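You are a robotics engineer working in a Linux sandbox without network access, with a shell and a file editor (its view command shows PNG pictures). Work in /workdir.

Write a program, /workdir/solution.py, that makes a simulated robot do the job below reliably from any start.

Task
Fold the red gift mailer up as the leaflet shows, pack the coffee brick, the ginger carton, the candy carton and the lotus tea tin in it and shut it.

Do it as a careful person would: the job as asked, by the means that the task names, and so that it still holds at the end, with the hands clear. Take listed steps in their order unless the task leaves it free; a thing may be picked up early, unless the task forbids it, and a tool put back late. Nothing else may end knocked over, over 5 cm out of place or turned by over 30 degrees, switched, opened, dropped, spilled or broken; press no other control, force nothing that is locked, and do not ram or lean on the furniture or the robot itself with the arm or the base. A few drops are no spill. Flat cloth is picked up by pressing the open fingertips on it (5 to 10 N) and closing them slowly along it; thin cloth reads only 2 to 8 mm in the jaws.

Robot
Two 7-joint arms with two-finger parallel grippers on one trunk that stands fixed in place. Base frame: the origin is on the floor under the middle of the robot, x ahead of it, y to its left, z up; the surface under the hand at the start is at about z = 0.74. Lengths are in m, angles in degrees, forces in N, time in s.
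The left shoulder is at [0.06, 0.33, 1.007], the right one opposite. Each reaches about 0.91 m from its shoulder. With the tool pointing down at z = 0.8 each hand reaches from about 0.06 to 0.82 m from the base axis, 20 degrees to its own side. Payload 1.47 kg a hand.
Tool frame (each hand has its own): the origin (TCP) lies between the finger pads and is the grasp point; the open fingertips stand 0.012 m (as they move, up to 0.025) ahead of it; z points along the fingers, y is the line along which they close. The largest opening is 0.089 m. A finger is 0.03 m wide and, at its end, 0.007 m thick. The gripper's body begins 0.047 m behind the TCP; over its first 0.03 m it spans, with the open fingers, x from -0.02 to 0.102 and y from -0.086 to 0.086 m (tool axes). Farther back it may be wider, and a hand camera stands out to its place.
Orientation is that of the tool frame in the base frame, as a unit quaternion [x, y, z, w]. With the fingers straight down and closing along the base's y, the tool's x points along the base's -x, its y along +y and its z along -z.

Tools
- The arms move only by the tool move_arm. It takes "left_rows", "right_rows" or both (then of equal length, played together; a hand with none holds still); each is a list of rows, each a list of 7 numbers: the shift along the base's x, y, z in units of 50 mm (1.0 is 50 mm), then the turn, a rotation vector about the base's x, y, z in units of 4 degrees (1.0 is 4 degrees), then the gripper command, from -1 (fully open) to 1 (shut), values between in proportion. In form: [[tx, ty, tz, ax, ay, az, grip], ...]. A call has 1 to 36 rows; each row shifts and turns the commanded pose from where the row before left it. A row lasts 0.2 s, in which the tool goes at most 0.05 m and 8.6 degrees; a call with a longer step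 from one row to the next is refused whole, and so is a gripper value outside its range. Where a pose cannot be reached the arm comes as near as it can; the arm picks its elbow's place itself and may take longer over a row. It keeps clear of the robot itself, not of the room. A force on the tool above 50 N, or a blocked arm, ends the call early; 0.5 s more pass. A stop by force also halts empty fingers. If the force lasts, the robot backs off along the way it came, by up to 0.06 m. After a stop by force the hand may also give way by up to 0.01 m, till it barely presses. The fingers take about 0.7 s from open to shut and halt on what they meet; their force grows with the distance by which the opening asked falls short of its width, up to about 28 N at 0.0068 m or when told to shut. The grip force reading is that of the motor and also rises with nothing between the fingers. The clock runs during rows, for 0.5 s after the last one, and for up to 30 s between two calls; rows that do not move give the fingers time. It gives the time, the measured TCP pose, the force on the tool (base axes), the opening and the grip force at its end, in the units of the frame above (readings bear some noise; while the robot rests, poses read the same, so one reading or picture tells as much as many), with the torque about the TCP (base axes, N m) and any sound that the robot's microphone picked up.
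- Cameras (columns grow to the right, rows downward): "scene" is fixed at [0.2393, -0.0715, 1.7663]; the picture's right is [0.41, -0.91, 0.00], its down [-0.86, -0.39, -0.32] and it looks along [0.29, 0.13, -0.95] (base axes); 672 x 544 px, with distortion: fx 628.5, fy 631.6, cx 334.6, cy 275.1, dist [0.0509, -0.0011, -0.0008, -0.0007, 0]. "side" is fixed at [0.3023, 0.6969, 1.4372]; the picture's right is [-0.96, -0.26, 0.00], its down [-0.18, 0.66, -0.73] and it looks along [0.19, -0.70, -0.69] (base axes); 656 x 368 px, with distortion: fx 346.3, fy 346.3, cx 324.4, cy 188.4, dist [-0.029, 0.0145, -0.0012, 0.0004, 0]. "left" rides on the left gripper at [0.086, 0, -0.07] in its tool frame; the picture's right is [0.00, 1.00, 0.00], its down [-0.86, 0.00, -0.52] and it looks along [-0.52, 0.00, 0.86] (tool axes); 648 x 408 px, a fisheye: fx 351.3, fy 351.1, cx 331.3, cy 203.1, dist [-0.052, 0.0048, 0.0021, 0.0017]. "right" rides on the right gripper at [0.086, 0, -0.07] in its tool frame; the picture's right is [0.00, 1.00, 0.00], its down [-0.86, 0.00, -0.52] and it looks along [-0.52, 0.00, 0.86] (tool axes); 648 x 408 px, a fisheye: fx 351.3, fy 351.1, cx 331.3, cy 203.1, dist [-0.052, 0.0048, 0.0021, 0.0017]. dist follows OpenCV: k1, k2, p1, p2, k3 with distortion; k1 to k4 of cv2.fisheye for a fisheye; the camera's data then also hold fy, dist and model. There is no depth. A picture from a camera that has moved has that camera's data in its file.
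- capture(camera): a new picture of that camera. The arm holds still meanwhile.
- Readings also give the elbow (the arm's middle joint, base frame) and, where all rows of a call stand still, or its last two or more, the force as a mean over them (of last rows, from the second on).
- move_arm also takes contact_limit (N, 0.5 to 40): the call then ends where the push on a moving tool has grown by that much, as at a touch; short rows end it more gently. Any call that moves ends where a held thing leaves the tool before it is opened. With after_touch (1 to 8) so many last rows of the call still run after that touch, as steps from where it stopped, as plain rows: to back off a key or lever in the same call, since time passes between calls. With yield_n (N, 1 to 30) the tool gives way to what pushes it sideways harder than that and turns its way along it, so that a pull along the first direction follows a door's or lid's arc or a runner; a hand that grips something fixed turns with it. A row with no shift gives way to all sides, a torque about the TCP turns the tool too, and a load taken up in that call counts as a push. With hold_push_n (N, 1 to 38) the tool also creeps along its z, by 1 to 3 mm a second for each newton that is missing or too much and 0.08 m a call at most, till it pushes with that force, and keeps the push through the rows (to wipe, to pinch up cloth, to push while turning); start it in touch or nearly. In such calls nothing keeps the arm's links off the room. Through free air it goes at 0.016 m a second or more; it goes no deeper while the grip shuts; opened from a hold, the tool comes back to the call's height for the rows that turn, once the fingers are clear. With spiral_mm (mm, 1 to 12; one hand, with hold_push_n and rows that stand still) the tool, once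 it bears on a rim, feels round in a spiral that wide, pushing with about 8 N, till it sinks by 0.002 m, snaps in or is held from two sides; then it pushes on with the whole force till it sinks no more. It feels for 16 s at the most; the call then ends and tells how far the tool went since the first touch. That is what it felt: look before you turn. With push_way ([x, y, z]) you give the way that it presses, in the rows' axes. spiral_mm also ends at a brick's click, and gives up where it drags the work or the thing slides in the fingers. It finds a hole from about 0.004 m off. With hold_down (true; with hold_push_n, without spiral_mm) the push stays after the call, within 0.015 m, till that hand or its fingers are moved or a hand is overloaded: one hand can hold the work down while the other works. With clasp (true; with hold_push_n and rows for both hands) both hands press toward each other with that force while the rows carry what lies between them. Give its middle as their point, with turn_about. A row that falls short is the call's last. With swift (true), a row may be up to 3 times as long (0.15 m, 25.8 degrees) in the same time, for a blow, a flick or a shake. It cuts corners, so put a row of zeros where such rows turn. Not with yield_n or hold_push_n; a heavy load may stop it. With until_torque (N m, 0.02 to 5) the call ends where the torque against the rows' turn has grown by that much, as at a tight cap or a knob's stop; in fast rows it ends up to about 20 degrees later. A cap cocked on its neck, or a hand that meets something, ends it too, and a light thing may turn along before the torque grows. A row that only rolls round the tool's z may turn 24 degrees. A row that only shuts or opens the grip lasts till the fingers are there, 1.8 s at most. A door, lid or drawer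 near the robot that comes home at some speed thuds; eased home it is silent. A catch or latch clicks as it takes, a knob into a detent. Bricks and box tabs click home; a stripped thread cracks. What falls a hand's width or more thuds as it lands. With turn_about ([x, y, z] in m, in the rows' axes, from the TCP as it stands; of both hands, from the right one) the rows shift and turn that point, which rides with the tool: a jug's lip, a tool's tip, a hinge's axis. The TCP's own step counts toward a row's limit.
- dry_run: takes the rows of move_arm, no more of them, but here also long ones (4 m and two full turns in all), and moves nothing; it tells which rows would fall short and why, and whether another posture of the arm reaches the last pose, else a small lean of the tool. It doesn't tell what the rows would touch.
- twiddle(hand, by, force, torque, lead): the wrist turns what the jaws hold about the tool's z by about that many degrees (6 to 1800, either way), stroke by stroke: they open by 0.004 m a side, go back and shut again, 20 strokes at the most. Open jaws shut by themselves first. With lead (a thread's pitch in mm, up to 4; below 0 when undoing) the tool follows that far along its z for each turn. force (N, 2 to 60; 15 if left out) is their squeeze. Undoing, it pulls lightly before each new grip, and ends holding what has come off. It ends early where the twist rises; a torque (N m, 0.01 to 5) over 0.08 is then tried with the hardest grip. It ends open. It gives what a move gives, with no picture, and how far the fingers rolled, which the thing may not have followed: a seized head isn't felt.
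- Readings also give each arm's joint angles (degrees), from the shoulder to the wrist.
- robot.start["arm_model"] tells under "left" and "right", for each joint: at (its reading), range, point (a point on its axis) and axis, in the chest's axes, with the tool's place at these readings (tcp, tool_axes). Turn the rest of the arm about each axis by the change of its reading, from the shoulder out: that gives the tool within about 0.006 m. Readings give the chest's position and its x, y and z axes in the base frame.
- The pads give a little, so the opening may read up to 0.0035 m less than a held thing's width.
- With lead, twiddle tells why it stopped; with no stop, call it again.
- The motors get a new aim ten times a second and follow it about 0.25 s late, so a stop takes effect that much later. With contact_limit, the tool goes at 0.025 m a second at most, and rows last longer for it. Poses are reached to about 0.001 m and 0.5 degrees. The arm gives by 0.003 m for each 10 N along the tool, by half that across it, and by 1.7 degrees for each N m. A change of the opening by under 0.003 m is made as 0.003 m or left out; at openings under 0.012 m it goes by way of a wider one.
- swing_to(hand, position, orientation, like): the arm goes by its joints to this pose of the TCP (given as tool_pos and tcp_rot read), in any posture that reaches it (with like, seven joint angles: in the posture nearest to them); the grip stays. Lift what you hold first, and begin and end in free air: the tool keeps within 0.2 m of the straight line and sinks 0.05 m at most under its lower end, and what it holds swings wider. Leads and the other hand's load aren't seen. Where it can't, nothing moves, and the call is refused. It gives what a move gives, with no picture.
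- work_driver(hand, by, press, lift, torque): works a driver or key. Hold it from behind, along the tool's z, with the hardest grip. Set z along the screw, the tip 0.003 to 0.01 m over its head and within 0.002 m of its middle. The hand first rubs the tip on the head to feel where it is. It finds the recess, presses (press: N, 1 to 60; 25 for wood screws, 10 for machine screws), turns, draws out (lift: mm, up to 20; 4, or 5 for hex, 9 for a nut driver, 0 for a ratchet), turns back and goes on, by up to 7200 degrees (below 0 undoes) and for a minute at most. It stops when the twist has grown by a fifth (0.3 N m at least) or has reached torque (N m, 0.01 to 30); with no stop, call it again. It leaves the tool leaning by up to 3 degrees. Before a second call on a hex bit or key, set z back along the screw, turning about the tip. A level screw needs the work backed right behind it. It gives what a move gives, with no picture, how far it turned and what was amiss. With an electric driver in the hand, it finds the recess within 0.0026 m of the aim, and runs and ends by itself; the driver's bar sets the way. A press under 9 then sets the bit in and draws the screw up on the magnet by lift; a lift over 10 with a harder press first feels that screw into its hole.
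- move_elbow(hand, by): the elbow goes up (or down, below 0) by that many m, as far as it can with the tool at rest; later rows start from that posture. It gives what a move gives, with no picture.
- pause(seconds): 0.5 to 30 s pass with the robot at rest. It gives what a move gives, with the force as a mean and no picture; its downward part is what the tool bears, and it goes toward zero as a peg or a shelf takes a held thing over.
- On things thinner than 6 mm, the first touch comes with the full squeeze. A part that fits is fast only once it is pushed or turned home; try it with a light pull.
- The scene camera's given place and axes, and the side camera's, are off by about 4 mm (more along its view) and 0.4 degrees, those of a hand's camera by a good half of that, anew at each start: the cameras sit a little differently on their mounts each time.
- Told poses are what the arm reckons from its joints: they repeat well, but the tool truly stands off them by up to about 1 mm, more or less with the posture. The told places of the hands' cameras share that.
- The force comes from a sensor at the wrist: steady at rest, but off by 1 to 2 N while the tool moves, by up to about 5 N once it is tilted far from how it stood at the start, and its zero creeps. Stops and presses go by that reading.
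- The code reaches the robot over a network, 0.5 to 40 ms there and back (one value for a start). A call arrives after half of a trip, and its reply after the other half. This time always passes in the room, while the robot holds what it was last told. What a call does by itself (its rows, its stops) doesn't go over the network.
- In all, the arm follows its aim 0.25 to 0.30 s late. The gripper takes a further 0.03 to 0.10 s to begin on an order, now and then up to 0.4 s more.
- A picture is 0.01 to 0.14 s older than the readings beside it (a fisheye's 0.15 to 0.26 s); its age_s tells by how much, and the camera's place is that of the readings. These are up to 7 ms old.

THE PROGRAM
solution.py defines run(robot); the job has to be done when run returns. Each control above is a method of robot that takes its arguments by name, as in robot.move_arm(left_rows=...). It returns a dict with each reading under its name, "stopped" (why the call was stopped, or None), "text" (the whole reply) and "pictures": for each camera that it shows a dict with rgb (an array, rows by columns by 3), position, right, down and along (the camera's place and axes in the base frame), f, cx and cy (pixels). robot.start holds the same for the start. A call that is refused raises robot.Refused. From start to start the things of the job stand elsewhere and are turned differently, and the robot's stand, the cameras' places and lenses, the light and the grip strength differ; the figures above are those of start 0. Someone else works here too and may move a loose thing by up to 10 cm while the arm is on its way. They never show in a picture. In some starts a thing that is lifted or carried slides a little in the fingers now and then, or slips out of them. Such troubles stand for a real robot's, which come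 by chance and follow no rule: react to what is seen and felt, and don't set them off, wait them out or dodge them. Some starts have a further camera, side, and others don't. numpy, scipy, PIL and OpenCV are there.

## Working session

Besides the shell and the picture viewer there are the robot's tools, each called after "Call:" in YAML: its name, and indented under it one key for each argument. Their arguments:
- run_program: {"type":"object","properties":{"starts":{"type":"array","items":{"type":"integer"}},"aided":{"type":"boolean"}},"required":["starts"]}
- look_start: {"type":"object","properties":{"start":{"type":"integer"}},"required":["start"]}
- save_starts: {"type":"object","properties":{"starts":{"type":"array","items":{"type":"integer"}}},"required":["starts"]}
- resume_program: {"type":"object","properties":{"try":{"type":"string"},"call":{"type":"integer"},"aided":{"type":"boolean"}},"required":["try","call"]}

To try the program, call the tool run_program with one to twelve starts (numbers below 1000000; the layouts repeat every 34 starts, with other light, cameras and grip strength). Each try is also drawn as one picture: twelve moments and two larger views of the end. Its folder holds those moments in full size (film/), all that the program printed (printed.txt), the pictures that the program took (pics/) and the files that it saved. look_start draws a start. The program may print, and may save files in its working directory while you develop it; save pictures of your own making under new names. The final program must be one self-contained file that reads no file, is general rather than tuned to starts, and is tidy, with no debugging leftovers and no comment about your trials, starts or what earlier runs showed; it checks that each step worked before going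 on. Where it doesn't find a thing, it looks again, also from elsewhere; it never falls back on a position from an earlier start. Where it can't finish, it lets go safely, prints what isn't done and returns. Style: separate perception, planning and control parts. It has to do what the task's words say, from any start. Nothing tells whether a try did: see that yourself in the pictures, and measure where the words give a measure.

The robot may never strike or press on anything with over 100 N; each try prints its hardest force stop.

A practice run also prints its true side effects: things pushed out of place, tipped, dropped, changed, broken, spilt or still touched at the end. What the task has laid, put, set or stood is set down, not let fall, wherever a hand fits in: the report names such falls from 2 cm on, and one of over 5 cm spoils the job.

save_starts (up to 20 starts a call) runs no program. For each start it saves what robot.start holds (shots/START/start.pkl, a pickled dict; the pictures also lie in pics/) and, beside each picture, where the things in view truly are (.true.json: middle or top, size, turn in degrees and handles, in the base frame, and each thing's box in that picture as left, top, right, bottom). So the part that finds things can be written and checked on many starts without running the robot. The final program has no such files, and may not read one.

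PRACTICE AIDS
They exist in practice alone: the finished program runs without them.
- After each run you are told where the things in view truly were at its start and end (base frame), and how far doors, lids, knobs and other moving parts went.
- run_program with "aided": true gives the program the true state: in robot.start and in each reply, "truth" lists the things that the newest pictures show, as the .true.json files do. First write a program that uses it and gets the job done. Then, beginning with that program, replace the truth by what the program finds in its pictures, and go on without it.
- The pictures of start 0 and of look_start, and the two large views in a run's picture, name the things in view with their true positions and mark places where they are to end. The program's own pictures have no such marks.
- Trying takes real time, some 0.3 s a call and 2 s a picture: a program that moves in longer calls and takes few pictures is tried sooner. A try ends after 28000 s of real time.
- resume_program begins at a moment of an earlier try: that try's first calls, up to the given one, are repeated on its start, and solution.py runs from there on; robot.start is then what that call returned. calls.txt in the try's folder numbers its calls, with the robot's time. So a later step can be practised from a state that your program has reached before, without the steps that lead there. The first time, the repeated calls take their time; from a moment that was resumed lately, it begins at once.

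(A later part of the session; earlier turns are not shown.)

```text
truly, at the end (base frame, m): red gift mailer middle [0.537, 0.002, 0.741], turned -90.0 degrees; coffee brick middle [0.51, 0.037, 0.756], turned 90.0 degrees; red gift mailer inside top [0.541, 0.002, 0.743], turned -90.0 degrees; ginger carton middle [0.568, -0.036, 0.755], turned 90.0 degrees; lotus tea tin middle [0.566, 0.05, 0.756], turned 31.0 degrees; red gift mailer right wall top middle [0.537, -0.098, 0.8], turned to 92.1 degrees (shut 90.0, open 0.0); red gift mailer left wall top middle [0.537, 0.102, 0.8], turned to 92.8 degrees (shut 90.0, open 0.0); red gift mailer left front ear middle [0.503, 0.102, 0.77], turned to 89.5 degrees (shut 90.0, open 0.0); red gift mailer right front ear middle [0.503, -0.098, 0.77], turned to 89.5 degrees (shut 90.0, open 0.0); red gift mailer right outer wall middle [0.537, -0.102, 0.771], turned to 89.5 degrees (shut 90.0, open 0.0); red gift mailer left outer wall middle [0.537, 0.105, 0.771], turned to 89.5 degrees (shut 90.0, open 0.0); red gift mailer left lid wing middle [0.537, 0.094, 0.776], turned to 88.9 degrees (shut 90.0, open 0.0); red gift mailer right lid wing middle [0.537, -0.09, 0.776], turned to 88.9 degrees (shut 90.0, open 0.0); red gift mailer right inner wall middle [0.537, -0.094, 0.771], turned to 87.2 degrees (shut 90.0, open 0.0); red gift mailer left inner wall middle [0.537, 0.098, 0.771], turned to 86.5 degrees (shut 90.0, open 0.0); red gift mailer right back ear middle [0.57, -0.098, 0.769], turned to 89.5 degrees (shut 90.0, open 0.0)
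truly, parts that move: red gift mailer left back ear turns from 90 (shut) to 0 (open) degrees: 0 at the start, -1.1 to 152.6 on the way, 89.5 at the end; red gift mailer left inner wall turns from 90 (shut) to 0 (open) degrees: 0 at the start, 0 to 110.3 on the way, 86.5 at the end; red gift mailer left wall top turns from 90 (shut) to 0 (open) degrees: 0 at the start, 0 to 98.3 on the way, 92.8 at the end; red gift mailer left outer wall turns from 90 (shut) to 0 (open) degrees: -0 at the start, -0.3 to 90.5 on the way, 89.5 at the end; red gift mailer left lid wing turns from 90 (shut) to 0 (open) degrees: 0 at the start, -0.4 to 92.2 on the way, 88.9 at the end; red gift mailer left front ear turns from 90 (shut) to 0 (open) degrees: -0 at the start, -6.2 to 157.4 on the way, 89.5 at the end; red gift mailer back wall turns from 90 (shut) to 0 (open) degrees: -0 at the start, -0.7 to 106.2 on the way, 91.2 at the end; red gift mailer lid turns from 90 (shut) to 0 (open) degrees: -0 at the start, -27.2 to 91 on the way, 91 at the end
The mailer is folded, packed and shut.

start 172: the program ran to its end; ended at 594 s after 389 calls; force stops 0; side effects: none; picture: runs/093_start172/film.png
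truly, at the start (base frame, m): red gift mailer middle [0.421, 0.09, 0.741], turned -66.0 degrees; coffee brick middle [0.532, 0.428, 0.753], turned 90.0 degrees; red gift mailer inside top [0.425, 0.092, 0.743], turned -66.0 degrees; ginger carton middle [0.442, 0.451, 0.752], turned 115.0 degrees; candy carton middle [0.599, -0.217, 0.751], turned 87.0 degrees; lotus tea tin middle [0.512, -0.283, 0.753], turned 152.0 degrees; red gift mailer left lid wing middle [0.54, 0.267, 0.741], turned to 0.0 degrees (shut 90.0, open 0.0); red gift mailer left back ear middle [0.451, 0.242, 0.741], turned to 0.0 degrees (shut 90.0, open 0.0); red gift mailer right inner wall middle [0.501, -0.091, 0.741], turned to 0.0 degrees (shut 90.0, open 0.0); red gift mailer right wall top middle [0.488, -0.061, 0.741], turned to 0.0 degrees (shut 90.0, open 0.0); red gift mailer right front ear middle [0.391, -0.061, 0.741], turned to -0.0 degrees (shut 90.0, open 0.0); red gift mailer right outer wall middle [0.475, -0.031, 0.741], turned to -0.0 degrees (shut 90.0, open 0.0); red gift mailer left inner wall middle [0.341, 0.272, 0.741], turned to 0.0 degrees (shut 90.0, open 0.0); red gift mailer left wall top middle [0.354, 0.242, 0.741], turned to 0.0 degrees (shut 90.0, open 0.0); red gift mailer left outer wall middle [0.368, 0.212, 0.741], turned to -0.0 degrees (shut 90.0, open 0.0); red gift mailer right back ear middle [0.554, 0.01, 0.741], turned to 0.0 degrees (shut 90.0, open 0.0)
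truly, at the end (base frame, m): red gift mailer middle [0.538, 0.002, 0.741], turned -90.0 degrees; coffee brick middle [0.513, 0.037, 0.756], turned 90.0 degrees; ginger carton middle [0.569, -0.037, 0.755], turned 90.0 degrees; lotus tea tin middle [0.566, 0.051, 0.756], turned 90.0 degrees; red gift mailer right wall top middle [0.538, -0.098, 0.8], turned to 91.7 degrees (shut 90.0, open 0.0); red gift mailer left wall top middle [0.538, 0.102, 0.8], turned to 92.8 degrees (shut 90.0, open 0.0); red gift mailer right front ear middle [0.504, -0.098, 0.77], turned to 89.5 degrees (shut 90.0, open 0.0); red gift mailer left front ear middle [0.504, 0.102, 0.77], turned to 89.5 degrees (shut 90.0, open 0.0); red gift mailer right outer wall middle [0.538, -0.102, 0.771], turned to 89.5 degrees (shut 90.0, open 0.0); red gift mailer left outer wall middle [0.538, 0.105, 0.771], turned to 89.5 degrees (shut 90.0, open 0.0); red gift mailer right lid wing middle [0.538, -0.091, 0.776], turned to 88.9 degrees (shut 90.0, open 0.0); red gift mailer left lid wing middle [0.538, 0.094, 0.776], turned to 88.9 degrees (shut 90.0, open 0.0); red gift mailer right inner wall middle [0.538, -0.095, 0.771], turned to 87.6 degrees (shut 90.0, open 0.0); red gift mailer left inner wall middle [0.538, 0.098, 0.771], turned to 86.5 degrees (shut 90.0, open 0.0); red gift mailer right back ear middle [0.571, -0.098, 0.769], turned to 89.5 degrees (shut 90.0, open 0.0); red gift mailer left back ear middle [0.571, 0.102, 0.769], turned to 89.5 degrees (shut 90.0, open 0.0)
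truly, parts that move: red gift mailer left lid wing turns from 90 (shut) to 0 (open) degrees: 0 at the start, -0.8 to 92 on the way, 88.9 at the end; red gift mailer left back ear turns from 90 (shut) to 0 (open) degrees: 0 at the start, -1 to 152.9 on the way, 89.5 at the end; red gift mailer right inner wall turns from 90 (shut) to 0 (open) degrees: 0 at the start, 0 to 109.4 on the way, 87.6 at the end; red gift mailer right wall top turns from 90 (shut) to 0 (open) degrees: 0 at the start, 0 to 98.2 on the way, 91.7 at the end; red gift mailer right front ear turns from 90 (shut) to 0 (open) degrees: -0 at the start, -27.8 to 156.3 on the way, 89.5 at the end; red gift mailer right outer wall turns from 90 (shut) to 0 (open) degrees: -0 at the start, -0 to 90.5 on the way, 89.5 at the end; red gift mailer left inner wall turns from 90 (shut) to 0 (open) degrees: 0 at the start, 0 to 109.4 on the way, 86.5 at the end; red gift mailer left wall top turns from 90 (shut) to 0 (open) degrees: 0 at the start, 0 to 98.2 on the way, 92.8 at the end
The mailer is folded, packed and shut.

start 173: the program ran to its end; ended at 636 s after 431 calls; force stops 0; side effects: none; picture: runs/093_start173/film.png
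truly, at the start (base frame, m): red gift mailer middle [0.539, -0.19, 0.741], turned 129.0 degrees; coffee brick middle [0.421, 0.136, 0.753], turned 49.0 degrees; red gift mailer inside top [0.536, -0.192, 0.743], turned 129.0 degrees; ginger carton middle [0.53, 0.198, 0.752], turned 96.0 degrees; candy carton middle [0.464, -0.486, 0.751], turned 3.0 degrees; lotus tea tin middle [0.558, -0.473, 0.753], turned 152.0 degrees; red gift mailer left lid wing middle [0.47, -0.391, 0.741], turned to 0.0 degrees (shut 90.0, open 0.0); red gift mailer lid middle [0.4, -0.301, 0.741], turned to -0.0 degrees (shut 90.0, open 0.0); red gift mailer tuck flap middle [0.334, -0.354, 0.741], turned to -0.0 degrees (shut 90.0, open 0.0); red gift mailer left back ear middle [0.549, -0.344, 0.741], turned to 0.0 degrees (shut 90.0, open 0.0); red gift mailer back wall middle [0.469, -0.246, 0.741], turned to -0.0 degrees (shut 90.0, open 0.0); red gift mailer right front ear middle [0.529, -0.035, 0.741], turned to -0.0 degrees (shut 90.0, open 0.0); red gift mailer right lid wing middle [0.328, -0.213, 0.741], turned to 0.0 degrees (shut 90.0, open 0.0); red gift mailer right inner wall middle [0.415, -0.035, 0.741], turned to 0.0 degrees (shut 90.0, open 0.0); red gift mailer left outer wall middle [0.622, -0.294, 0.741], turned to -0.0 degrees (shut 90.0, open 0.0); red gift mailer right wall top middle [0.436, -0.06, 0.741], turned to 0.0 degrees (shut 90.0, open 0.0)
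truly, at the end (base frame, m): red gift mailer middle [0.535, 0.003, 0.741], turned -90.0 degrees; coffee brick middle [0.507, 0.038, 0.756], turned 89.0 degrees; red gift mailer inside top [0.539, 0.003, 0.743], turned -90.0 degrees; ginger carton middle [0.564, -0.035, 0.755], turned 89.0 degrees; candy carton middle [0.514, -0.044, 0.754], turned -90.0 degrees; lotus tea tin middle [0.565, 0.052, 0.756], turned -150.0 degrees; red gift mailer right wall top middle [0.534, -0.097, 0.8], turned to 92.4 degrees (shut 90.0, open 0.0); red gift mailer left wall top middle [0.535, 0.104, 0.8], turned to 91.4 degrees (shut 90.0, open 0.0); red gift mailer right front ear middle [0.5, -0.097, 0.77], turned to 89.5 degrees (shut 90.0, open 0.0); red gift mailer left front ear middle [0.501, 0.104, 0.77], turned to 89.5 degrees (shut 90.0, open 0.0); red gift mailer right outer wall middle [0.534, -0.1, 0.771], turned to 89.5 degrees (shut 90.0, open 0.0); red gift mailer right lid wing middle [0.534, -0.089, 0.776], turned to 88.9 degrees (shut 90.0, open 0.0); red gift mailer left outer wall middle [0.535, 0.107, 0.771], turned to 89.5 degrees (shut 90.0, open 0.0); red gift mailer left lid wing middle [0.535, 0.096, 0.776], turned to 88.9 degrees (shut 90.0, open 0.0); red gift mailer right inner wall middle [0.534, -0.093, 0.771], turned to 86.9 degrees (shut 90.0, open 0.0); red gift mailer left inner wall middle [0.535, 0.1, 0.771], turned to 88.0 degrees (shut 90.0, open 0.0)
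truly, parts that move: red gift mailer left lid wing turns from 90 (shut) to 0 (open) degrees: 0 at the start, -0.6 to 92.5 on the way, 88.9 at the end; red gift mailer lid turns from 90 (shut) to 0 (open) degrees: -0 at the start, -29.6 to 91.4 on the way, 91.4 at the end; red gift mailer tuck flap turns from 90 (shut) to 0 (open) degrees: -0 at the start, -0.2 to 118.6 on the way, 88.2 at the end; red gift mailer left back ear turns from 90 (shut) to 0 (open) degrees: 0 at the start, -0.9 to 153.8 on the way, 89.5 at the end; red gift mailer back wall turns from 90 (shut) to 0 (open) degrees: -0 at the start, -0.8 to 104.4 on the way, 90.9 at the end; red gift mailer right front ear turns from 90 (shut) to 0 (open) degrees: -0 at the start, -29 to 157.5 on the way, 89.5 at the end; red gift mailer right lid wing turns from 90 (shut) to 0 (open) degrees: 0 at the start, -0.1 to 91.3 on the way, 88.9 at the end; red gift mailer right inner wall turns from 90 (shut) to 0 (open) degrees: 0 at the start, 0 to 110.2 on the way, 86.9 at the end
The mailer is folded, packed and shut.

start 174: the program ran to its end; ended at 598 s after 390 calls; force stops 0; side effects: none; picture: runs/093_start174/film.png
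truly, at the start (base frame, m): red gift mailer middle [0.454, -0.089, 0.741], turned -107.0 degrees; coffee brick middle [0.481, 0.263, 0.753], turned 35.0 degrees; red gift mailer inside top [0.458, -0.09, 0.743], turned -107.0 degrees; ginger carton middle [0.583, 0.235, 0.752], turned -7.0 degrees; candy carton middle [0.562, -0.453, 0.751], turned 136.0 degrees; lotus tea tin middle [0.733, -0.303, 0.753], turned -163.0 degrees; red gift mailer left inner wall middle [0.511, 0.101, 0.741], turned to 0.0 degrees (shut 90.0, open 0.0); red gift mailer left front ear middle [0.405, 0.058, 0.741], turned to -0.0 degrees (shut 90.0, open 0.0); red gift mailer left wall top middle [0.501, 0.07, 0.741], turned to 0.0 degrees (shut 90.0, open 0.0); red gift mailer left outer wall middle [0.492, 0.039, 0.741], turned to -0.0 degrees (shut 90.0, open 0.0); red gift mailer left back ear middle [0.575, 0.008, 0.741], turned to 0.0 degrees (shut 90.0, open 0.0); red gift mailer front wall middle [0.368, -0.063, 0.741], turned to 0.0 degrees (shut 90.0, open 0.0); red gift mailer right wall top middle [0.407, -0.248, 0.741], turned to 0.0 degrees (shut 90.0, open 0.0); red gift mailer right inner wall middle [0.398, -0.279, 0.741], turned to 0.0 degrees (shut 90.0, open 0.0); red gift mailer right outer wall middle [0.416, -0.216, 0.741], turned to -0.0 degrees (shut 90.0, open 0.0); red gift mailer right back ear middle [0.503, -0.236, 0.741], turned to 0.0 degrees (shut 90.0, open 0.0)
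truly, at the end (base frame, m): red gift mailer middle [0.537, -0.003, 0.741], turned -90.0 degrees; coffee brick middle [0.509, 0.032, 0.756], turned 89.0 degrees; red gift mailer inside top [0.541, -0.003, 0.743], turned -90.0 degrees; ginger carton middle [0.566, -0.042, 0.755], turned 90.0 degrees; candy carton middle [0.518, -0.051, 0.754], turned 90.0 degrees; lotus tea tin middle [0.567, 0.045, 0.756], turned -103.0 degrees; red gift mailer right wall top middle [0.537, -0.103, 0.8], turned to 91.3 degrees (shut 90.0, open 0.0); red gift mailer left wall top middle [0.537, 0.097, 0.8], turned to 92.8 degrees (shut 90.0, open 0.0); red gift mailer right front ear middle [0.503, -0.103, 0.77], turned to 89.5 degrees (shut 90.0, open 0.0); red gift mailer left front ear middle [0.503, 0.097, 0.77], turned to 89.5 degrees (shut 90.0, open 0.0); red gift mailer right outer wall middle [0.537, -0.106, 0.771], turned to 89.5 degrees (shut 90.0, open 0.0); red gift mailer right lid wing middle [0.537, -0.095, 0.776], turned to 88.9 degrees (shut 90.0, open 0.0); red gift mailer left outer wall middle [0.537, 0.101, 0.771], turned to 89.5 degrees (shut 90.0, open 0.0); red gift mailer left lid wing middle [0.537, 0.09, 0.776], turned to 88.9 degrees (shut 90.0, open 0.0); red gift mailer right inner wall middle [0.537, -0.099, 0.771], turned to 88.0 degrees (shut 90.0, open 0.0); red gift mailer left inner wall middle [0.537, 0.094, 0.771], turned to 86.5 degrees (shut 90.0, open 0.0)
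truly, parts that move: red gift mailer left inner wall turns from 90 (shut) to 0 (open) degrees: 0 at the start, 0 to 110.2 on the way, 86.5 at the end; red gift mailer left front ear turns from 90 (shut) to 0 (open) degrees: -0 at the start, -6.5 to 158.4 on the way, 89.5 at the end; red gift mailer left wall top turns from 90 (shut) to 0 (open) degrees: 0 at the start, 0 to 98.2 on the way, 92.8 at the end; red gift mailer left outer wall turns from 90 (shut) to 0 (open) degrees: -0 at the start, -0 to 90.5 on the way, 89.5 at the end; red gift mailer left back ear turns from 90 (shut) to 0 (open) degrees: 0 at the start, -1.1 to 153.7 on the way, 89.5 at the end; red gift mailer front wall turns from 90 (shut) to 0 (open) degrees: 0 at the start, 0 to 139 on the way, 89.2 at the end; red gift mailer right wall top turns from 90 (shut) to 0 (open) degrees: 0 at the start, 0 to 98.2 on the way, 91.3 at the end; red gift mailer right inner wall turns from 90 (shut) to 0 (open) degrees: 0 at the start, 0 to 110.4 on the way, 88 at the end
The mailer is folded, packed and shut.

start 175: the program ran to its end; ended at 584 s after 377 calls; force stops 0; side effects: none; picture: runs/093_start175/film.png
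truly, at the start (base frame, m): red gift mailer middle [0.494, -0.094, 0.741], turned -95.0 degrees; coffee brick middle [0.668, 0.174, 0.753], turned 39.0 degrees; red gift mailer inside top [0.498, -0.095, 0.743], turned -95.0 degrees; ginger carton middle [0.429, 0.201, 0.752], turned 90.0 degrees; candy carton middle [0.589, -0.404, 0.751], turned 71.0 degrees; lotus tea tin middle [0.679, -0.356, 0.753], turned -95.0 degrees; red gift mailer right inner wall middle [0.477, -0.292, 0.741], turned to 0.0 degrees (shut 90.0, open 0.0); red gift mailer right wall top middle [0.48, -0.26, 0.741], turned to 0.0 degrees (shut 90.0, open 0.0); red gift mailer right outer wall middle [0.483, -0.227, 0.741], turned to -0.0 degrees (shut 90.0, open 0.0); red gift mailer right front ear middle [0.395, -0.213, 0.741], turned to -0.0 degrees (shut 90.0, open 0.0); red gift mailer right back ear middle [0.571, -0.228, 0.741], turned to 0.0 degrees (shut 90.0, open 0.0); red gift mailer left inner wall middle [0.511, 0.103, 0.741], turned to 0.0 degrees (shut 90.0, open 0.0); red gift mailer left wall top middle [0.508, 0.071, 0.741], turned to 0.0 degrees (shut 90.0, open 0.0); red gift mailer left front ear middle [0.417, 0.04, 0.741], turned to -0.0 degrees (shut 90.0, open 0.0); red gift mailer left outer wall middle [0.505, 0.038, 0.741], turned to -0.0 degrees (shut 90.0, open 0.0); red gift mailer left back ear middle [0.593, 0.024, 0.741], turned to 0.0 degrees (shut 90.0, open 0.0)
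truly, at the end (base frame, m): red gift mailer middle [0.539, 0.002, 0.741], turned -90.0 degrees; coffee brick middle [0.512, 0.037, 0.756], turned 90.0 degrees; red gift mailer inside top [0.543, 0.002, 0.743], turned -90.0 degrees; ginger carton middle [0.568, -0.036, 0.755], turned 90.0 degrees; candy carton middle [0.52, -0.047, 0.754], turned 90.0 degrees; lotus tea tin middle [0.569, 0.05, 0.756], turned -35.0 degrees; red gift mailer right wall top middle [0.539, -0.099, 0.8], turned to 91.5 degrees (shut 90.0, open 0.0); red gift mailer left wall top middle [0.538, 0.102, 0.8], turned to 92.6 degrees (shut 90.0, open 0.0); red gift mailer right front ear middle [0.505, -0.099, 0.77], turned to 89.5 degrees (shut 90.0, open 0.0); red gift mailer left front ear middle [0.504, 0.102, 0.77], turned to 89.5 degrees (shut 90.0, open 0.0); red gift mailer right outer wall middle [0.539, -0.102, 0.771], turned to 89.5 degrees (shut 90.0, open 0.0); red gift mailer left outer wall middle [0.538, 0.105, 0.771], turned to 89.5 degrees (shut 90.0, open 0.0); red gift mailer right lid wing middle [0.539, -0.091, 0.776], turned to 88.9 degrees (shut 90.0, open 0.0); red gift mailer left lid wing middle [0.538, 0.094, 0.776], turned to 88.9 degrees (shut 90.0, open 0.0); red gift mailer right inner wall middle [0.539, -0.095, 0.771], turned to 87.9 degrees (shut 90.0, open 0.0); red gift mailer left inner wall middle [0.538, 0.098, 0.771], turned to 86.7 degrees (shut 90.0, open 0.0)
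truly, parts that move: red gift mailer right inner wall turns from 90 (shut) to 0 (open) degrees: 0 at the start, 0 to 110.7 on the way, 87.9 at the end; red gift mailer right wall top turns from 90 (shut) to 0 (open) degrees: 0 at the start, 0 to 98.4 on the way, 91.5 at the end; red gift mailer right outer wall turns from 90 (shut) to 0 (open) degrees: -0 at the start, -0 to 90.5 on the way, 89.5 at the end; red gift mailer right front ear turns from 90 (shut) to 0 (open) degrees: -0 at the start, -29.1 to 157.1 on the way, 89.5 at the end; red gift mailer right back ear turns from 90 (shut) to 0 (open) degrees: 0 at the start, -5.4 to 152.1 on the way, 89.5 at the end; red gift mailer left inner wall turns from 90 (shut) to 0 (open) degrees: 0 at the start, 0 to 110.5 on the way, 86.7 at the end; red gift mailer left wall top turns from 90 (shut) to 0 (open) degrees: 0 at the start, 0 to 98.2 on the way, 92.6 at the end; red gift mailer left front ear turns from 90 (shut) to 0 (open) degrees: -0 at the start, -6.8 to 156.3 on the way, 89.5 at the end
The mailer is folded, packed and shut.

start 176: the program ran to its end; ended at 621 s after 413 calls; force stops 0; side effects: none; picture: runs/093_start176/film.png
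truly, at the start (base frame, m): red gift mailer middle [0.584, 0.02, 0.741], turned 122.0 degrees; coffee brick middle [0.533, 0.373, 0.753], turned -77.0 degrees; red gift mailer inside top [0.58, 0.018, 0.743], turned 122.0 degrees; ginger carton middle [0.716, 0.316, 0.752], turned -34.0 degrees; candy carton middle [0.568, -0.348, 0.751], turned -76.0 degrees; lotus tea tin middle [0.661, -0.423, 0.753], turned 138.0 degrees; red gift mailer right inner wall middle [0.479, 0.188, 0.741], turned to 0.0 degrees (shut 90.0, open 0.0); red gift mailer right wall top middle [0.496, 0.161, 0.741], turned to 0.0 degrees (shut 90.0, open 0.0); red gift mailer left lid wing middle [0.491, -0.171, 0.741], turned to 0.0 degrees (shut 90.0, open 0.0); red gift mailer right outer wall middle [0.514, 0.133, 0.741], turned to -0.0 degrees (shut 90.0, open 0.0); red gift mailer right back ear middle [0.441, 0.081, 0.741], turned to 0.0 degrees (shut 90.0, open 0.0); red gift mailer tuck flap middle [0.36, -0.119, 0.741], turned to -0.0 degrees (shut 90.0, open 0.0); red gift mailer lid middle [0.432, -0.074, 0.741], turned to -0.0 degrees (shut 90.0, open 0.0); red gift mailer left back ear middle [0.575, -0.135, 0.741], turned to 0.0 degrees (shut 90.0, open 0.0); red gift mailer back wall middle [0.507, -0.028, 0.741], turned to -0.0 degrees (shut 90.0, open 0.0); red gift mailer right front ear middle [0.592, 0.174, 0.741], turned to -0.0 degrees (shut 90.0, open 0.0)
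truly, at the end (base frame, m): red gift mailer middle [0.536, -0.004, 0.741], turned -90.0 degrees; red gift mailer inside top [0.54, -0.004, 0.743], turned -90.0 degrees; ginger carton middle [0.567, -0.044, 0.755], turned -90.0 degrees; candy carton middle [0.516, -0.054, 0.754], turned -90.0 degrees; lotus tea tin middle [0.565, 0.042, 0.756], turned -161.0 degrees; red gift mailer left wall top middle [0.535, 0.096, 0.8], turned to 91.8 degrees (shut 90.0, open 0.0); red gift mailer right wall top middle [0.536, -0.104, 0.801], turned to 90.1 degrees (shut 90.0, open 0.0); red gift mailer left front ear middle [0.501, 0.096, 0.77], turned to 89.5 degrees (shut 90.0, open 0.0); red gift mailer right front ear middle [0.502, -0.104, 0.77], turned to 89.5 degrees (shut 90.0, open 0.0); red gift mailer left outer wall middle [0.535, 0.1, 0.771], turned to 89.5 degrees (shut 90.0, open 0.0); red gift mailer right outer wall middle [0.536, -0.107, 0.771], turned to 89.5 degrees (shut 90.0, open 0.0); red gift mailer left lid wing middle [0.535, 0.089, 0.776], turned to 88.9 degrees (shut 90.0, open 0.0); red gift mailer right lid wing middle [0.536, -0.096, 0.776], turned to 88.9 degrees (shut 90.0, open 0.0); red gift mailer left inner wall middle [0.535, 0.093, 0.771], turned to 87.5 degrees (shut 90.0, open 0.0); red gift mailer right inner wall middle [0.536, -0.1, 0.771], turned to 89.2 degrees (shut 90.0, open 0.0); red gift mailer left back ear middle [0.568, 0.096, 0.769], turned to 89.5 degrees (shut 90.0, open 0.0)
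truly, parts that move: red gift mailer right inner wall turns from 90 (shut) to 0 (open) degrees: 0 at the start, 0 to 110 on the way, 89.2 at the end; red gift mailer right wall top turns from 90 (shut) to 0 (open) degrees: 0 at the start, 0 to 98.4 on the way, 90.1 at the end; red gift mailer left lid wing turns from 90 (shut) to 0 (open) degrees: 0 at the start, -0.3 to 91.8 on the way, 88.9 at the end; red gift mailer right outer wall turns from 90 (shut) to 0 (open) degrees: -0 at the start, -0 to 90.5 on the way, 89.5 at the end; red gift mailer right back ear turns from 90 (shut) to 0 (open) degrees: 0 at the start, -6.1 to 152.8 on the way, 89.5 at the end; red gift mailer tuck flap turns from 90 (shut) to 0 (open) degrees: -0 at the start, -0 to 119.1 on the way, 88.6 at the end; red gift mailer lid turns from 90 (shut) to 0 (open) degrees: -0 at the start, -28.7 to 91 on the way, 91 at the end; red gift mailer left back ear turns from 90 (shut) to 0 (open) degrees: 0 at the start, -0.9 to 154.2 on the way, 89.5 at the end
The mailer is folded, packed and shut.

start 177: the program ran to its end; ended at 622 s after 413 calls; force stops 0; side effects: none; picture: runs/093_start177/film.png
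truly, at the start (base frame, m): red gift mailer middle [0.567, -0.007, 0.741], turned -70.0 degrees; coffee brick middle [0.785, 0.269, 0.753], turned 36.0 degrees; red gift mailer inside top [0.571, -0.006, 0.743], turned -70.0 degrees; ginger carton middle [0.66, 0.332, 0.752], turned -46.0 degrees; candy carton middle [0.513, -0.334, 0.751], turned -48.0 degrees; lotus tea tin middle [0.808, -0.222, 0.753], turned 106.0 degrees; red gift mailer right front ear middle [0.528, -0.157, 0.741], turned to -0.0 degrees (shut 90.0, open 0.0); red gift mailer left inner wall middle [0.498, 0.178, 0.741], turned to 0.0 degrees (shut 90.0, open 0.0); red gift mailer left wall top middle [0.509, 0.148, 0.741], turned to 0.0 degrees (shut 90.0, open 0.0); red gift mailer front wall middle [0.483, -0.039, 0.741], turned to 0.0 degrees (shut 90.0, open 0.0); red gift mailer left outer wall middle [0.521, 0.117, 0.741], turned to -0.0 degrees (shut 90.0, open 0.0); red gift mailer left front ear middle [0.44, 0.08, 0.741], turned to -0.0 degrees (shut 90.0, open 0.0); red gift mailer right outer wall middle [0.614, -0.132, 0.741], turned to -0.0 degrees (shut 90.0, open 0.0); red gift mailer left back ear middle [0.606, 0.142, 0.741], turned to 0.0 degrees (shut 90.0, open 0.0); red gift mailer right wall top middle [0.625, -0.163, 0.741], turned to 0.0 degrees (shut 90.0, open 0.0); red gift mailer right inner wall middle [0.636, -0.193, 0.741], turned to 0.0 degrees (shut 90.0, open 0.0)
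truly, at the end (base frame, m): red gift mailer middle [0.537, -0.003, 0.741], turned -91.0 degrees; coffee brick middle [0.511, 0.032, 0.756], turned 89.0 degrees; red gift mailer inside top [0.541, -0.003, 0.743], turned -91.0 degrees; ginger carton middle [0.565, -0.042, 0.755], turned -90.0 degrees; candy carton middle [0.516, -0.051, 0.754], turned -91.0 degrees; lotus tea tin middle [0.567, 0.044, 0.756], turned -165.0 degrees; red gift mailer right wall top middle [0.536, -0.103, 0.8], turned to 92.1 degrees (shut 90.0, open 0.0); red gift mailer left wall top middle [0.539, 0.097, 0.8], turned to 92.7 degrees (shut 90.0, open 0.0); red gift mailer right front ear middle [0.502, -0.103, 0.77], turned to 89.5 degrees (shut 90.0, open 0.0); red gift mailer left front ear middle [0.505, 0.097, 0.77], turned to 89.5 degrees (shut 90.0, open 0.0); red gift mailer right outer wall middle [0.536, -0.107, 0.771], turned to 89.5 degrees (shut 90.0, open 0.0); red gift mailer right lid wing middle [0.536, -0.096, 0.776], turned to 88.9 degrees (shut 90.0, open 0.0); red gift mailer left outer wall middle [0.539, 0.1, 0.771], turned to 89.5 degrees (shut 90.0, open 0.0); red gift mailer left lid wing middle [0.539, 0.089, 0.776], turned to 88.9 degrees (shut 90.0, open 0.0); red gift mailer right inner wall middle [0.536, -0.1, 0.771], turned to 87.2 degrees (shut 90.0, open 0.0); red gift mailer left inner wall middle [0.539, 0.093, 0.771], turned to 86.7 degrees (shut 90.0, open 0.0)
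truly, parts that move: red gift mailer right front ear turns from 90 (shut) to 0 (open) degrees: -0 at the start, -27 to 156 on the way, 89.5 at the end; red gift mailer left inner wall turns from 90 (shut) to 0 (open) degrees: 0 at the start, 0 to 110.1 on the way, 86.7 at the end; red gift mailer left wall top turns from 90 (shut) to 0 (open) degrees: 0 at the start, 0 to 98.2 on the way, 92.7 at the end; red gift mailer front wall turns from 90 (shut) to 0 (open) degrees: 0 at the start, 0 to 139.3 on the way, 89.2 at the end; red gift mailer left outer wall turns from 90 (shut) to 0 (open) degrees: -0 at the start, -0.4 to 90.5 on the way, 89.5 at the end; red gift mailer left front ear turns from 90 (shut) to 0 (open) degrees: -0 at the start, -6.7 to 159.3 on the way, 89.5 at the end; red gift mailer right outer wall turns from 90 (shut) to 0 (open) degrees: -0 at the start, -0 to 90.5 on the way, 89.5 at the end; red gift mailer left back ear turns from 90 (shut) to 0 (open) degrees: 0 at the start, -1.1 to 152.9 on the way, 89.5 at the end
The coffee brick slipped out of the fingers.
The mailer is folded, packed and shut.

start 178: the program ran to its end; ended at 377 s after 253 calls; force stops 0; side effects: none; picture: runs/093_start178/film.png
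truly, at the start (base frame, m): red gift mailer middle [0.435, -0.037, 0.741], turned -74.0 degrees; coffee brick middle [0.538, 0.24, 0.753], turned 75.0 degrees; red gift mailer inside top [0.439, -0.036, 0.743], turned -74.0 degrees; ginger carton middle [0.363, 0.327, 0.752], turned 137.0 degrees; candy carton middle [0.393, -0.432, 0.751], turned -28.0 degrees; lotus tea tin middle [0.554, -0.465, 0.753], turned 123.0 degrees; red gift mailer left back ear middle [0.486, 0.109, 0.741], turned to 0.0 degrees (shut 90.0, open 0.0); red gift mailer left outer wall middle [0.399, 0.091, 0.741], turned to -0.0 degrees (shut 90.0, open 0.0); red gift mailer left wall top middle [0.39, 0.122, 0.741], turned to 0.0 degrees (shut 90.0, open 0.0); red gift mailer left inner wall middle [0.381, 0.153, 0.741], turned to 0.0 degrees (shut 90.0, open 0.0); red gift mailer left lid wing middle [0.577, 0.121, 0.741], turned to 0.0 degrees (shut 90.0, open 0.0); red gift mailer back wall middle [0.522, -0.013, 0.741], turned to -0.0 degrees (shut 90.0, open 0.0); red gift mailer left front ear middle [0.316, 0.061, 0.741], turned to -0.0 degrees (shut 90.0, open 0.0); red gift mailer right front ear middle [0.385, -0.183, 0.741], turned to -0.0 degrees (shut 90.0, open 0.0); red gift mailer right inner wall middle [0.49, -0.228, 0.741], turned to 0.0 degrees (shut 90.0, open 0.0); red gift mailer right wall top middle [0.481, -0.197, 0.741], turned to 0.0 degrees (shut 90.0, open 0.0)
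truly, at the end (base frame, m): red gift mailer middle [0.489, 0.003, 0.741], turned -90.0 degrees; coffee brick middle [0.576, 0.305, 0.753], turned 90.0 degrees; red gift mailer inside top [0.493, 0.003, 0.743], turned -90.0 degrees; ginger carton middle [0.363, 0.327, 0.752], turned 137.0 degrees; candy carton middle [0.393, -0.432, 0.751], turned -28.0 degrees; lotus tea tin middle [0.554, -0.465, 0.753], turned 123.0 degrees; red gift mailer tuck flap middle [0.618, 0.002, 0.932], turned to -0.0 degrees (shut 90.0, open 0.0); red gift mailer left lid wing middle [0.587, 0.116, 0.855], turned to 0.1 degrees (shut 90.0, open 0.0); red gift mailer right lid wing middle [0.584, -0.111, 0.855], turned to 0.9 degrees (shut 90.0, open 0.0); red gift mailer lid middle [0.585, 0.003, 0.853], turned to -9.2 degrees (shut 90.0, open 0.0); red gift mailer right inner wall middle [0.488, -0.109, 0.804], turned to 71.5 degrees (shut 90.0, open 0.0); red gift mailer right wall top middle [0.488, -0.137, 0.791], turned to 38.6 degrees (shut 90.0, open 0.0); red gift mailer left back ear middle [0.531, 0.104, 0.775], turned to 86.9 degrees (shut 90.0, open 0.0); red gift mailer right front ear middle [0.449, -0.097, 0.774], turned to 89.3 degrees (shut 90.0, open 0.0); red gift mailer right back ear middle [0.529, -0.098, 0.775], turned to 86.7 degrees (shut 90.0, open 0.0); red gift mailer left front ear middle [0.451, 0.104, 0.774], turned to 89.5 degrees (shut 90.0, open 0.0)
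truly, parts that move: red gift mailer left back ear turns from 90 (shut) to 0 (open) degrees: 0 at the start, -1 to 152.9 on the way, 86.9 at the end; red gift mailer left outer wall turns from 90 (shut) to 0 (open) degrees: -0 at the start, -0 to 8.1 on the way, 0.7 at the end; red gift mailer left wall top turns from 90 (shut) to 0 (open) degrees: 0 at the start, 0 to 0.5 on the way, 0.4 at the end; red gift mailer left inner wall turns from 90 (shut) to 0 (open) degrees: 0 at the start, 0 to 0.1 on the way, 0.1 at the end; red gift mailer left lid wing turns from 90 (shut) to 0 (open) degrees: 0 at the start, 0 to 0.1 on the way, 0.1 at the end; red gift mailer back wall turns from 90 (shut) to 0 (open) degrees: -0 at the start, -0.7 to 104.2 on the way, 76.8 at the end; red gift mailer left front ear turns from 90 (shut) to 0 (open) degrees: -0 at the start, -6.7 to 157.6 on the way, 89.5 at the end; red gift mailer right front ear turns from 90 (shut) to 0 (open) degrees: -0 at the start, -28.2 to 156.7 on the way, 89.3 at the end
The right side wall has not clicked home yet.
The right side wall has not clicked home yet.
The right side wall has not clicked home yet.
Trouble: the tabs of a side wall did not click home
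Not done: fold the right side wall; fold the left side wall; pack the coffee brick; pack the candy carton; pack the ginger carton; pack the lotus tea tin; tuck the lid's flaps in; press the lid shut

start 179: the program ran to its end; ended at 587 s after 389 calls; force stops 0; side effects: none; picture: runs/093_start179/film.png
truly, at the start (base frame, m): red gift mailer middle [0.517, -0.008, 0.741], turned -39.0 degrees; coffee brick middle [0.388, 0.251, 0.753], turned 142.0 degrees; red gift mailer inside top [0.519, -0.005, 0.743], turned -39.0 degrees; ginger carton middle [0.587, 0.307, 0.752], turned 41.0 degrees; candy carton middle [0.387, -0.316, 0.751], turned -176.0 degrees; lotus tea tin middle [0.43, -0.499, 0.753], turned 173.0 degrees; red gift mailer left back ear middle [0.474, 0.141, 0.741], turned to 0.0 degrees (shut 90.0, open 0.0); red gift mailer left inner wall middle [0.363, 0.116, 0.741], turned to 0.0 degrees (shut 90.0, open 0.0); red gift mailer left wall top middle [0.388, 0.096, 0.741], turned to 0.0 degrees (shut 90.0, open 0.0); red gift mailer left outer wall middle [0.413, 0.075, 0.741], turned to -0.0 degrees (shut 90.0, open 0.0); red gift mailer front wall middle [0.461, -0.078, 0.741], turned to 0.0 degrees (shut 90.0, open 0.0); red gift mailer left lid wing middle [0.541, 0.203, 0.741], turned to 0.0 degrees (shut 90.0, open 0.0); red gift mailer right front ear middle [0.56, -0.157, 0.741], turned to -0.0 degrees (shut 90.0, open 0.0); red gift mailer back wall middle [0.573, 0.062, 0.741], turned to -0.0 degrees (shut 90.0, open 0.0); red gift mailer left front ear middle [0.362, 0.002, 0.741], turned to -0.0 degrees (shut 90.0, open 0.0); red gift mailer lid middle [0.629, 0.131, 0.741], turned to -0.0 degrees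 (shut 90.0, open 0.0)
truly, at the end (base frame, m): red gift mailer middle [0.536, -0.001, 0.741], turned -91.0 degrees; coffee brick middle [0.509, 0.035, 0.756], turned 89.0 degrees; red gift mailer inside top [0.54, -0.001, 0.743], turned -91.0 degrees; ginger carton middle [0.567, -0.04, 0.755], turned -90.0 degrees; candy carton middle [0.516, -0.048, 0.754], turned 89.0 degrees; lotus tea tin middle [0.567, 0.047, 0.756], turned -127.0 degrees; red gift mailer right wall top middle [0.535, -0.101, 0.8], turned to 92.2 degrees (shut 90.0, open 0.0); red gift mailer left wall top middle [0.537, 0.099, 0.8], turned to 92.7 degrees (shut 90.0, open 0.0); red gift mailer right front ear middle [0.501, -0.101, 0.77], turned to 89.5 degrees (shut 90.0, open 0.0); red gift mailer left front ear middle [0.503, 0.1, 0.77], turned to 89.5 degrees (shut 90.0, open 0.0); red gift mailer right outer wall middle [0.535, -0.104, 0.771], turned to 89.5 degrees (shut 90.0, open 0.0); red gift mailer right lid wing middle [0.535, -0.093, 0.776], turned to 88.9 degrees (shut 90.0, open 0.0); red gift mailer left outer wall middle [0.537, 0.103, 0.771], turned to 89.5 degrees (shut 90.0, open 0.0); red gift mailer left lid wing middle [0.537, 0.092, 0.776], turned to 88.9 degrees (shut 90.0, open 0.0); red gift mailer right inner wall middle [0.535, -0.097, 0.771], turned to 87.1 degrees (shut 90.0, open 0.0); red gift mailer left inner wall middle [0.537, 0.096, 0.771], turned to 86.6 degrees (shut 90.0, open 0.0)
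truly, parts that move: red gift mailer left back ear turns from 90 (shut) to 0 (open) degrees: 0 at the start, -0.9 to 154.2 on the way, 89.5 at the end; red gift mailer left inner wall turns from 90 (shut) to 0 (open) degrees: 0 at the start, 0 to 110.2 on the way, 86.6 at the end; red gift mailer left wall top turns from 90 (shut) to 0 (open) degrees: 0 at the start, 0 to 98.2 on the way, 92.7 at the end; red gift mailer left outer wall turns from 90 (shut) to 0 (open) degrees: -0 at the start, -0.5 to 90.5 on the way, 89.5 at the end; red gift mailer front wall turns from 90 (shut) to 0 (open) degrees: 0 at the start, 0 to 139.4 on the way, 89.2 at the end; red gift mailer left lid wing turns from 90 (shut) to 0 (open) degrees: 0 at the start, -0.4 to 92.3 on the way, 88.9 at the end; red gift mailer right front ear turns from 90 (shut) to 0 (open) degrees: -0 at the start, -28 to 156.2 on the way, 89.5 at the end; red gift mailer back wall turns from 90 (shut) to 0 (open) degrees: -0 at the start, -0.8 to 106.4 on the way, 91.1 at the end
The mailer is folded, packed and shut.

start 180: the program ran to its end; ended at 623 s after 411 calls; force stops 0; side effects: none; picture: runs/093_start180/film.png
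truly, at the start (base frame, m): red gift mailer middle [0.52, -0.029, 0.741], turned -30.0 degrees; coffee brick middle [0.481, 0.298, 0.753], turned -79.0 degrees; red gift mailer inside top [0.522, -0.026, 0.743], turned -30.0 degrees; ginger carton middle [0.66, 0.321, 0.752], turned 59.0 degrees; candy carton middle [0.393, -0.296, 0.751], turned 51.0 degrees; lotus tea tin middle [0.557, -0.276, 0.753], turned 126.0 degrees; red gift mailer right front ear middle [0.586, -0.169, 0.741], turned to -0.0 degrees (shut 90.0, open 0.0); red gift mailer right wall top middle [0.664, -0.111, 0.741], turned to 0.0 degrees (shut 90.0, open 0.0); red gift mailer right outer wall middle [0.635, -0.095, 0.741], turned to -0.0 degrees (shut 90.0, open 0.0); red gift mailer right inner wall middle [0.692, -0.127, 0.741], turned to 0.0 degrees (shut 90.0, open 0.0); red gift mailer front wall middle [0.475, -0.107, 0.741], turned to 0.0 degrees (shut 90.0, open 0.0); red gift mailer left back ear middle [0.453, 0.111, 0.741], turned to 0.0 degrees (shut 90.0, open 0.0); red gift mailer left lid wing middle [0.51, 0.183, 0.741], turned to 0.0 degrees (shut 90.0, open 0.0); red gift mailer left wall top middle [0.375, 0.053, 0.741], turned to 0.0 degrees (shut 90.0, open 0.0); red gift mailer left inner wall middle [0.347, 0.069, 0.741], turned to 0.0 degrees (shut 90.0, open 0.0); red gift mailer left outer wall middle [0.404, 0.037, 0.741], turned to -0.0 degrees (shut 90.0, open 0.0)
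truly, at the end (base frame, m): red gift mailer middle [0.535, 0.001, 0.741], turned -91.0 degrees; coffee brick middle [0.508, 0.036, 0.756], turned -91.0 degrees; red gift mailer inside top [0.539, 0.001, 0.743], turned -91.0 degrees; ginger carton middle [0.567, -0.038, 0.755], turned -91.0 degrees; candy carton middle [0.513, -0.048, 0.754], turned 89.0 degrees; lotus tea tin middle [0.565, 0.048, 0.756], turned 66.0 degrees; red gift mailer right wall top middle [0.534, -0.1, 0.8], turned to 91.3 degrees (shut 90.0, open 0.0); red gift mailer left wall top middle [0.536, 0.101, 0.801], turned to 89.7 degrees (shut 90.0, open 0.0); red gift mailer right front ear middle [0.5, -0.099, 0.77], turned to 89.5 degrees (shut 90.0, open 0.0); red gift mailer left front ear middle [0.502, 0.101, 0.77], turned to 89.5 degrees (shut 90.0, open 0.0); red gift mailer right outer wall middle [0.534, -0.103, 0.771], turned to 89.5 degrees (shut 90.0, open 0.0); red gift mailer left outer wall middle [0.536, 0.104, 0.771], turned to 89.5 degrees (shut 90.0, open 0.0); red gift mailer right lid wing middle [0.534, -0.092, 0.776], turned to 88.9 degrees (shut 90.0, open 0.0); red gift mailer left lid wing middle [0.536, 0.093, 0.776], turned to 88.9 degrees (shut 90.0, open 0.0); red gift mailer right inner wall middle [0.534, -0.096, 0.771], turned to 88.0 degrees (shut 90.0, open 0.0); red gift mailer left inner wall middle [0.536, 0.097, 0.772], turned to 89.6 degrees (shut 90.0, open 0.0)
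truly, parts that move: red gift mailer right front ear turns from 90 (shut) to 0 (open) degrees: -0 at the start, -28.9 to 155.8 on the way, 89.5 at the end; red gift mailer right wall top turns from 90 (shut) to 0 (open) degrees: 0 at the start, 0 to 98.2 on the way, 91.3 at the end; red gift mailer right outer wall turns from 90 (shut) to 0 (open) degrees: -0 at the start, -0 to 90.5 on the way, 89.5 at the end; red gift mailer right inner wall turns from 90 (shut) to 0 (open) degrees: 0 at the start, 0 to 110.3 on the way, 88 at the end; red gift mailer front wall turns from 90 (shut) to 0 (open) degrees: 0 at the start, 0 to 139.3 on the way, 89.2 at the end; red gift mailer left back ear turns from 90 (shut) to 0 (open) degrees: 0 at the start, -1 to 154.3 on the way, 89.5 at the end; red gift mailer left lid wing turns from 90 (shut) to 0 (open) degrees: 0 at the start, -0.1 to 92 on the way, 88.9 at the end; red gift mailer left wall top turns from 90 (shut) to 0 (open) degrees: 0 at the start, 0 to 98.2 on the way, 89.7 at the end
The mailer is folded, packed and shut.
```

```bash
cd /workdir && grep -n -i "stop" runs/093_start169/calls.txt | grep -v "contact\|touch" | head; cat runs/093_start169/printed.txt; sed -n 1,110p runs/093_start169/calls.txt | cut -c1-200
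```

```text
Trouble: a move was stopped: stopped in row 10 (left hand): the force on the tool passed its limit at 93 N (the readings are from after the stop); the commanded pose is now the measured one
The mailer is folded, packed and shut.
1 2.4 s swing_to
2 5.3 s swing_to
3 7.4 s swing_to
4 10.5 s swing_to
5 13.3 s move_arm
6 14.1 s move_arm
7 15.2 s swing_to
8 16.3 s swing_to
9 16.3 s capture
10 16.4 s capture
11 16.5 s capture
12 19.5 s move_arm
13 19.5 s capture
14 19.5 s capture
15 23.2 s move_arm
16 23.2 s capture
17 23.3 s capture
18 26.4 s move_arm
19 26.4 s capture
20 27.9 s move_arm
21 29.6 s move_arm
22 31.4 s move_arm
23 33.9 s move_arm
24 34.9 s pause
25 38.7 s move_arm
26 40.2 s move_arm
27 43.2 s swing_to
28 46.0 s swing_to
29 49.4 s swing_to
30 52.1 s swing_to
31 54.9 s move_arm
32 55.6 s move_arm
33 56.8 s swing_to
34 57.9 s swing_to
35 57.9 s capture
36 57.9 s capture
37 58.0 s capture
38 61.0 s move_arm
39 61.0 s capture
40 61.1 s capture
41 64.7 s move_arm
42 64.8 s capture
43 64.8 s capture
44 69.5 s move_arm
45 69.5 s capture
46 70.9 s move_arm
47 72.9 s move_arm
48 74.8 s move_arm
49 77.2 s move_arm
50 78.5 s move_arm
51 79.9 s move_arm
52 80.9 s move_arm
53 82.0 s move_arm
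54 82.9 s move_arm
55 86.5 s move_arm
56 86.5 s capture
57 88.0 s move_arm
58 89.8 s move_arm
59 91.7 s move_arm
60 93.3 s move_arm
61 94.6 s move_arm
62 96.0 s move_arm
63 97.0 s move_arm
64 97.9 s move_arm
65 98.9 s move_arm
66 100.5 s move_arm
67 103.3 s move_arm
68 104.2 s swing_to
69 105.4 s swing_to
70 105.4 s capture
71 105.5 s capture
72 105.5 s capture
73 107.1 s move_arm
74 108.3 s move_arm
75 113.5 s move_arm
76 114.2 s move_arm
77 115.2 s move_arm
78 117.6 s move_arm
79 118.4 s swing_to
80 119.3 s swing_to
81 119.3 s capture
82 119.3 s capture
83 119.4 s capture
84 121.0 s move_arm
85 122.2 s move_arm
86 125.2 s move_arm
87 126.0 s move_arm
88 127.0 s move_arm
89 129.3 s move_arm
90 130.1 s swing_to
91 131.8 s swing_to
92 131.8 s capture
93 131.8 s capture
94 131.9 s capture
95 133.6 s move_arm
96 134.7 s move_arm
97 139.9 s move_arm
98 141.5 s move_arm
99 142.6 s move_arm
100 144.9 s move_arm
101 145.7 s swing_to
102 146.5 s swing_to
103 146.5 s capture
104 146.6 s capture
105 146.6 s capture
106 148.4 s move_arm
107 149.5 s move_arm
108 152.5 s move_arm
109 153.3 s move_arm
110 154.3 s move_arm
```

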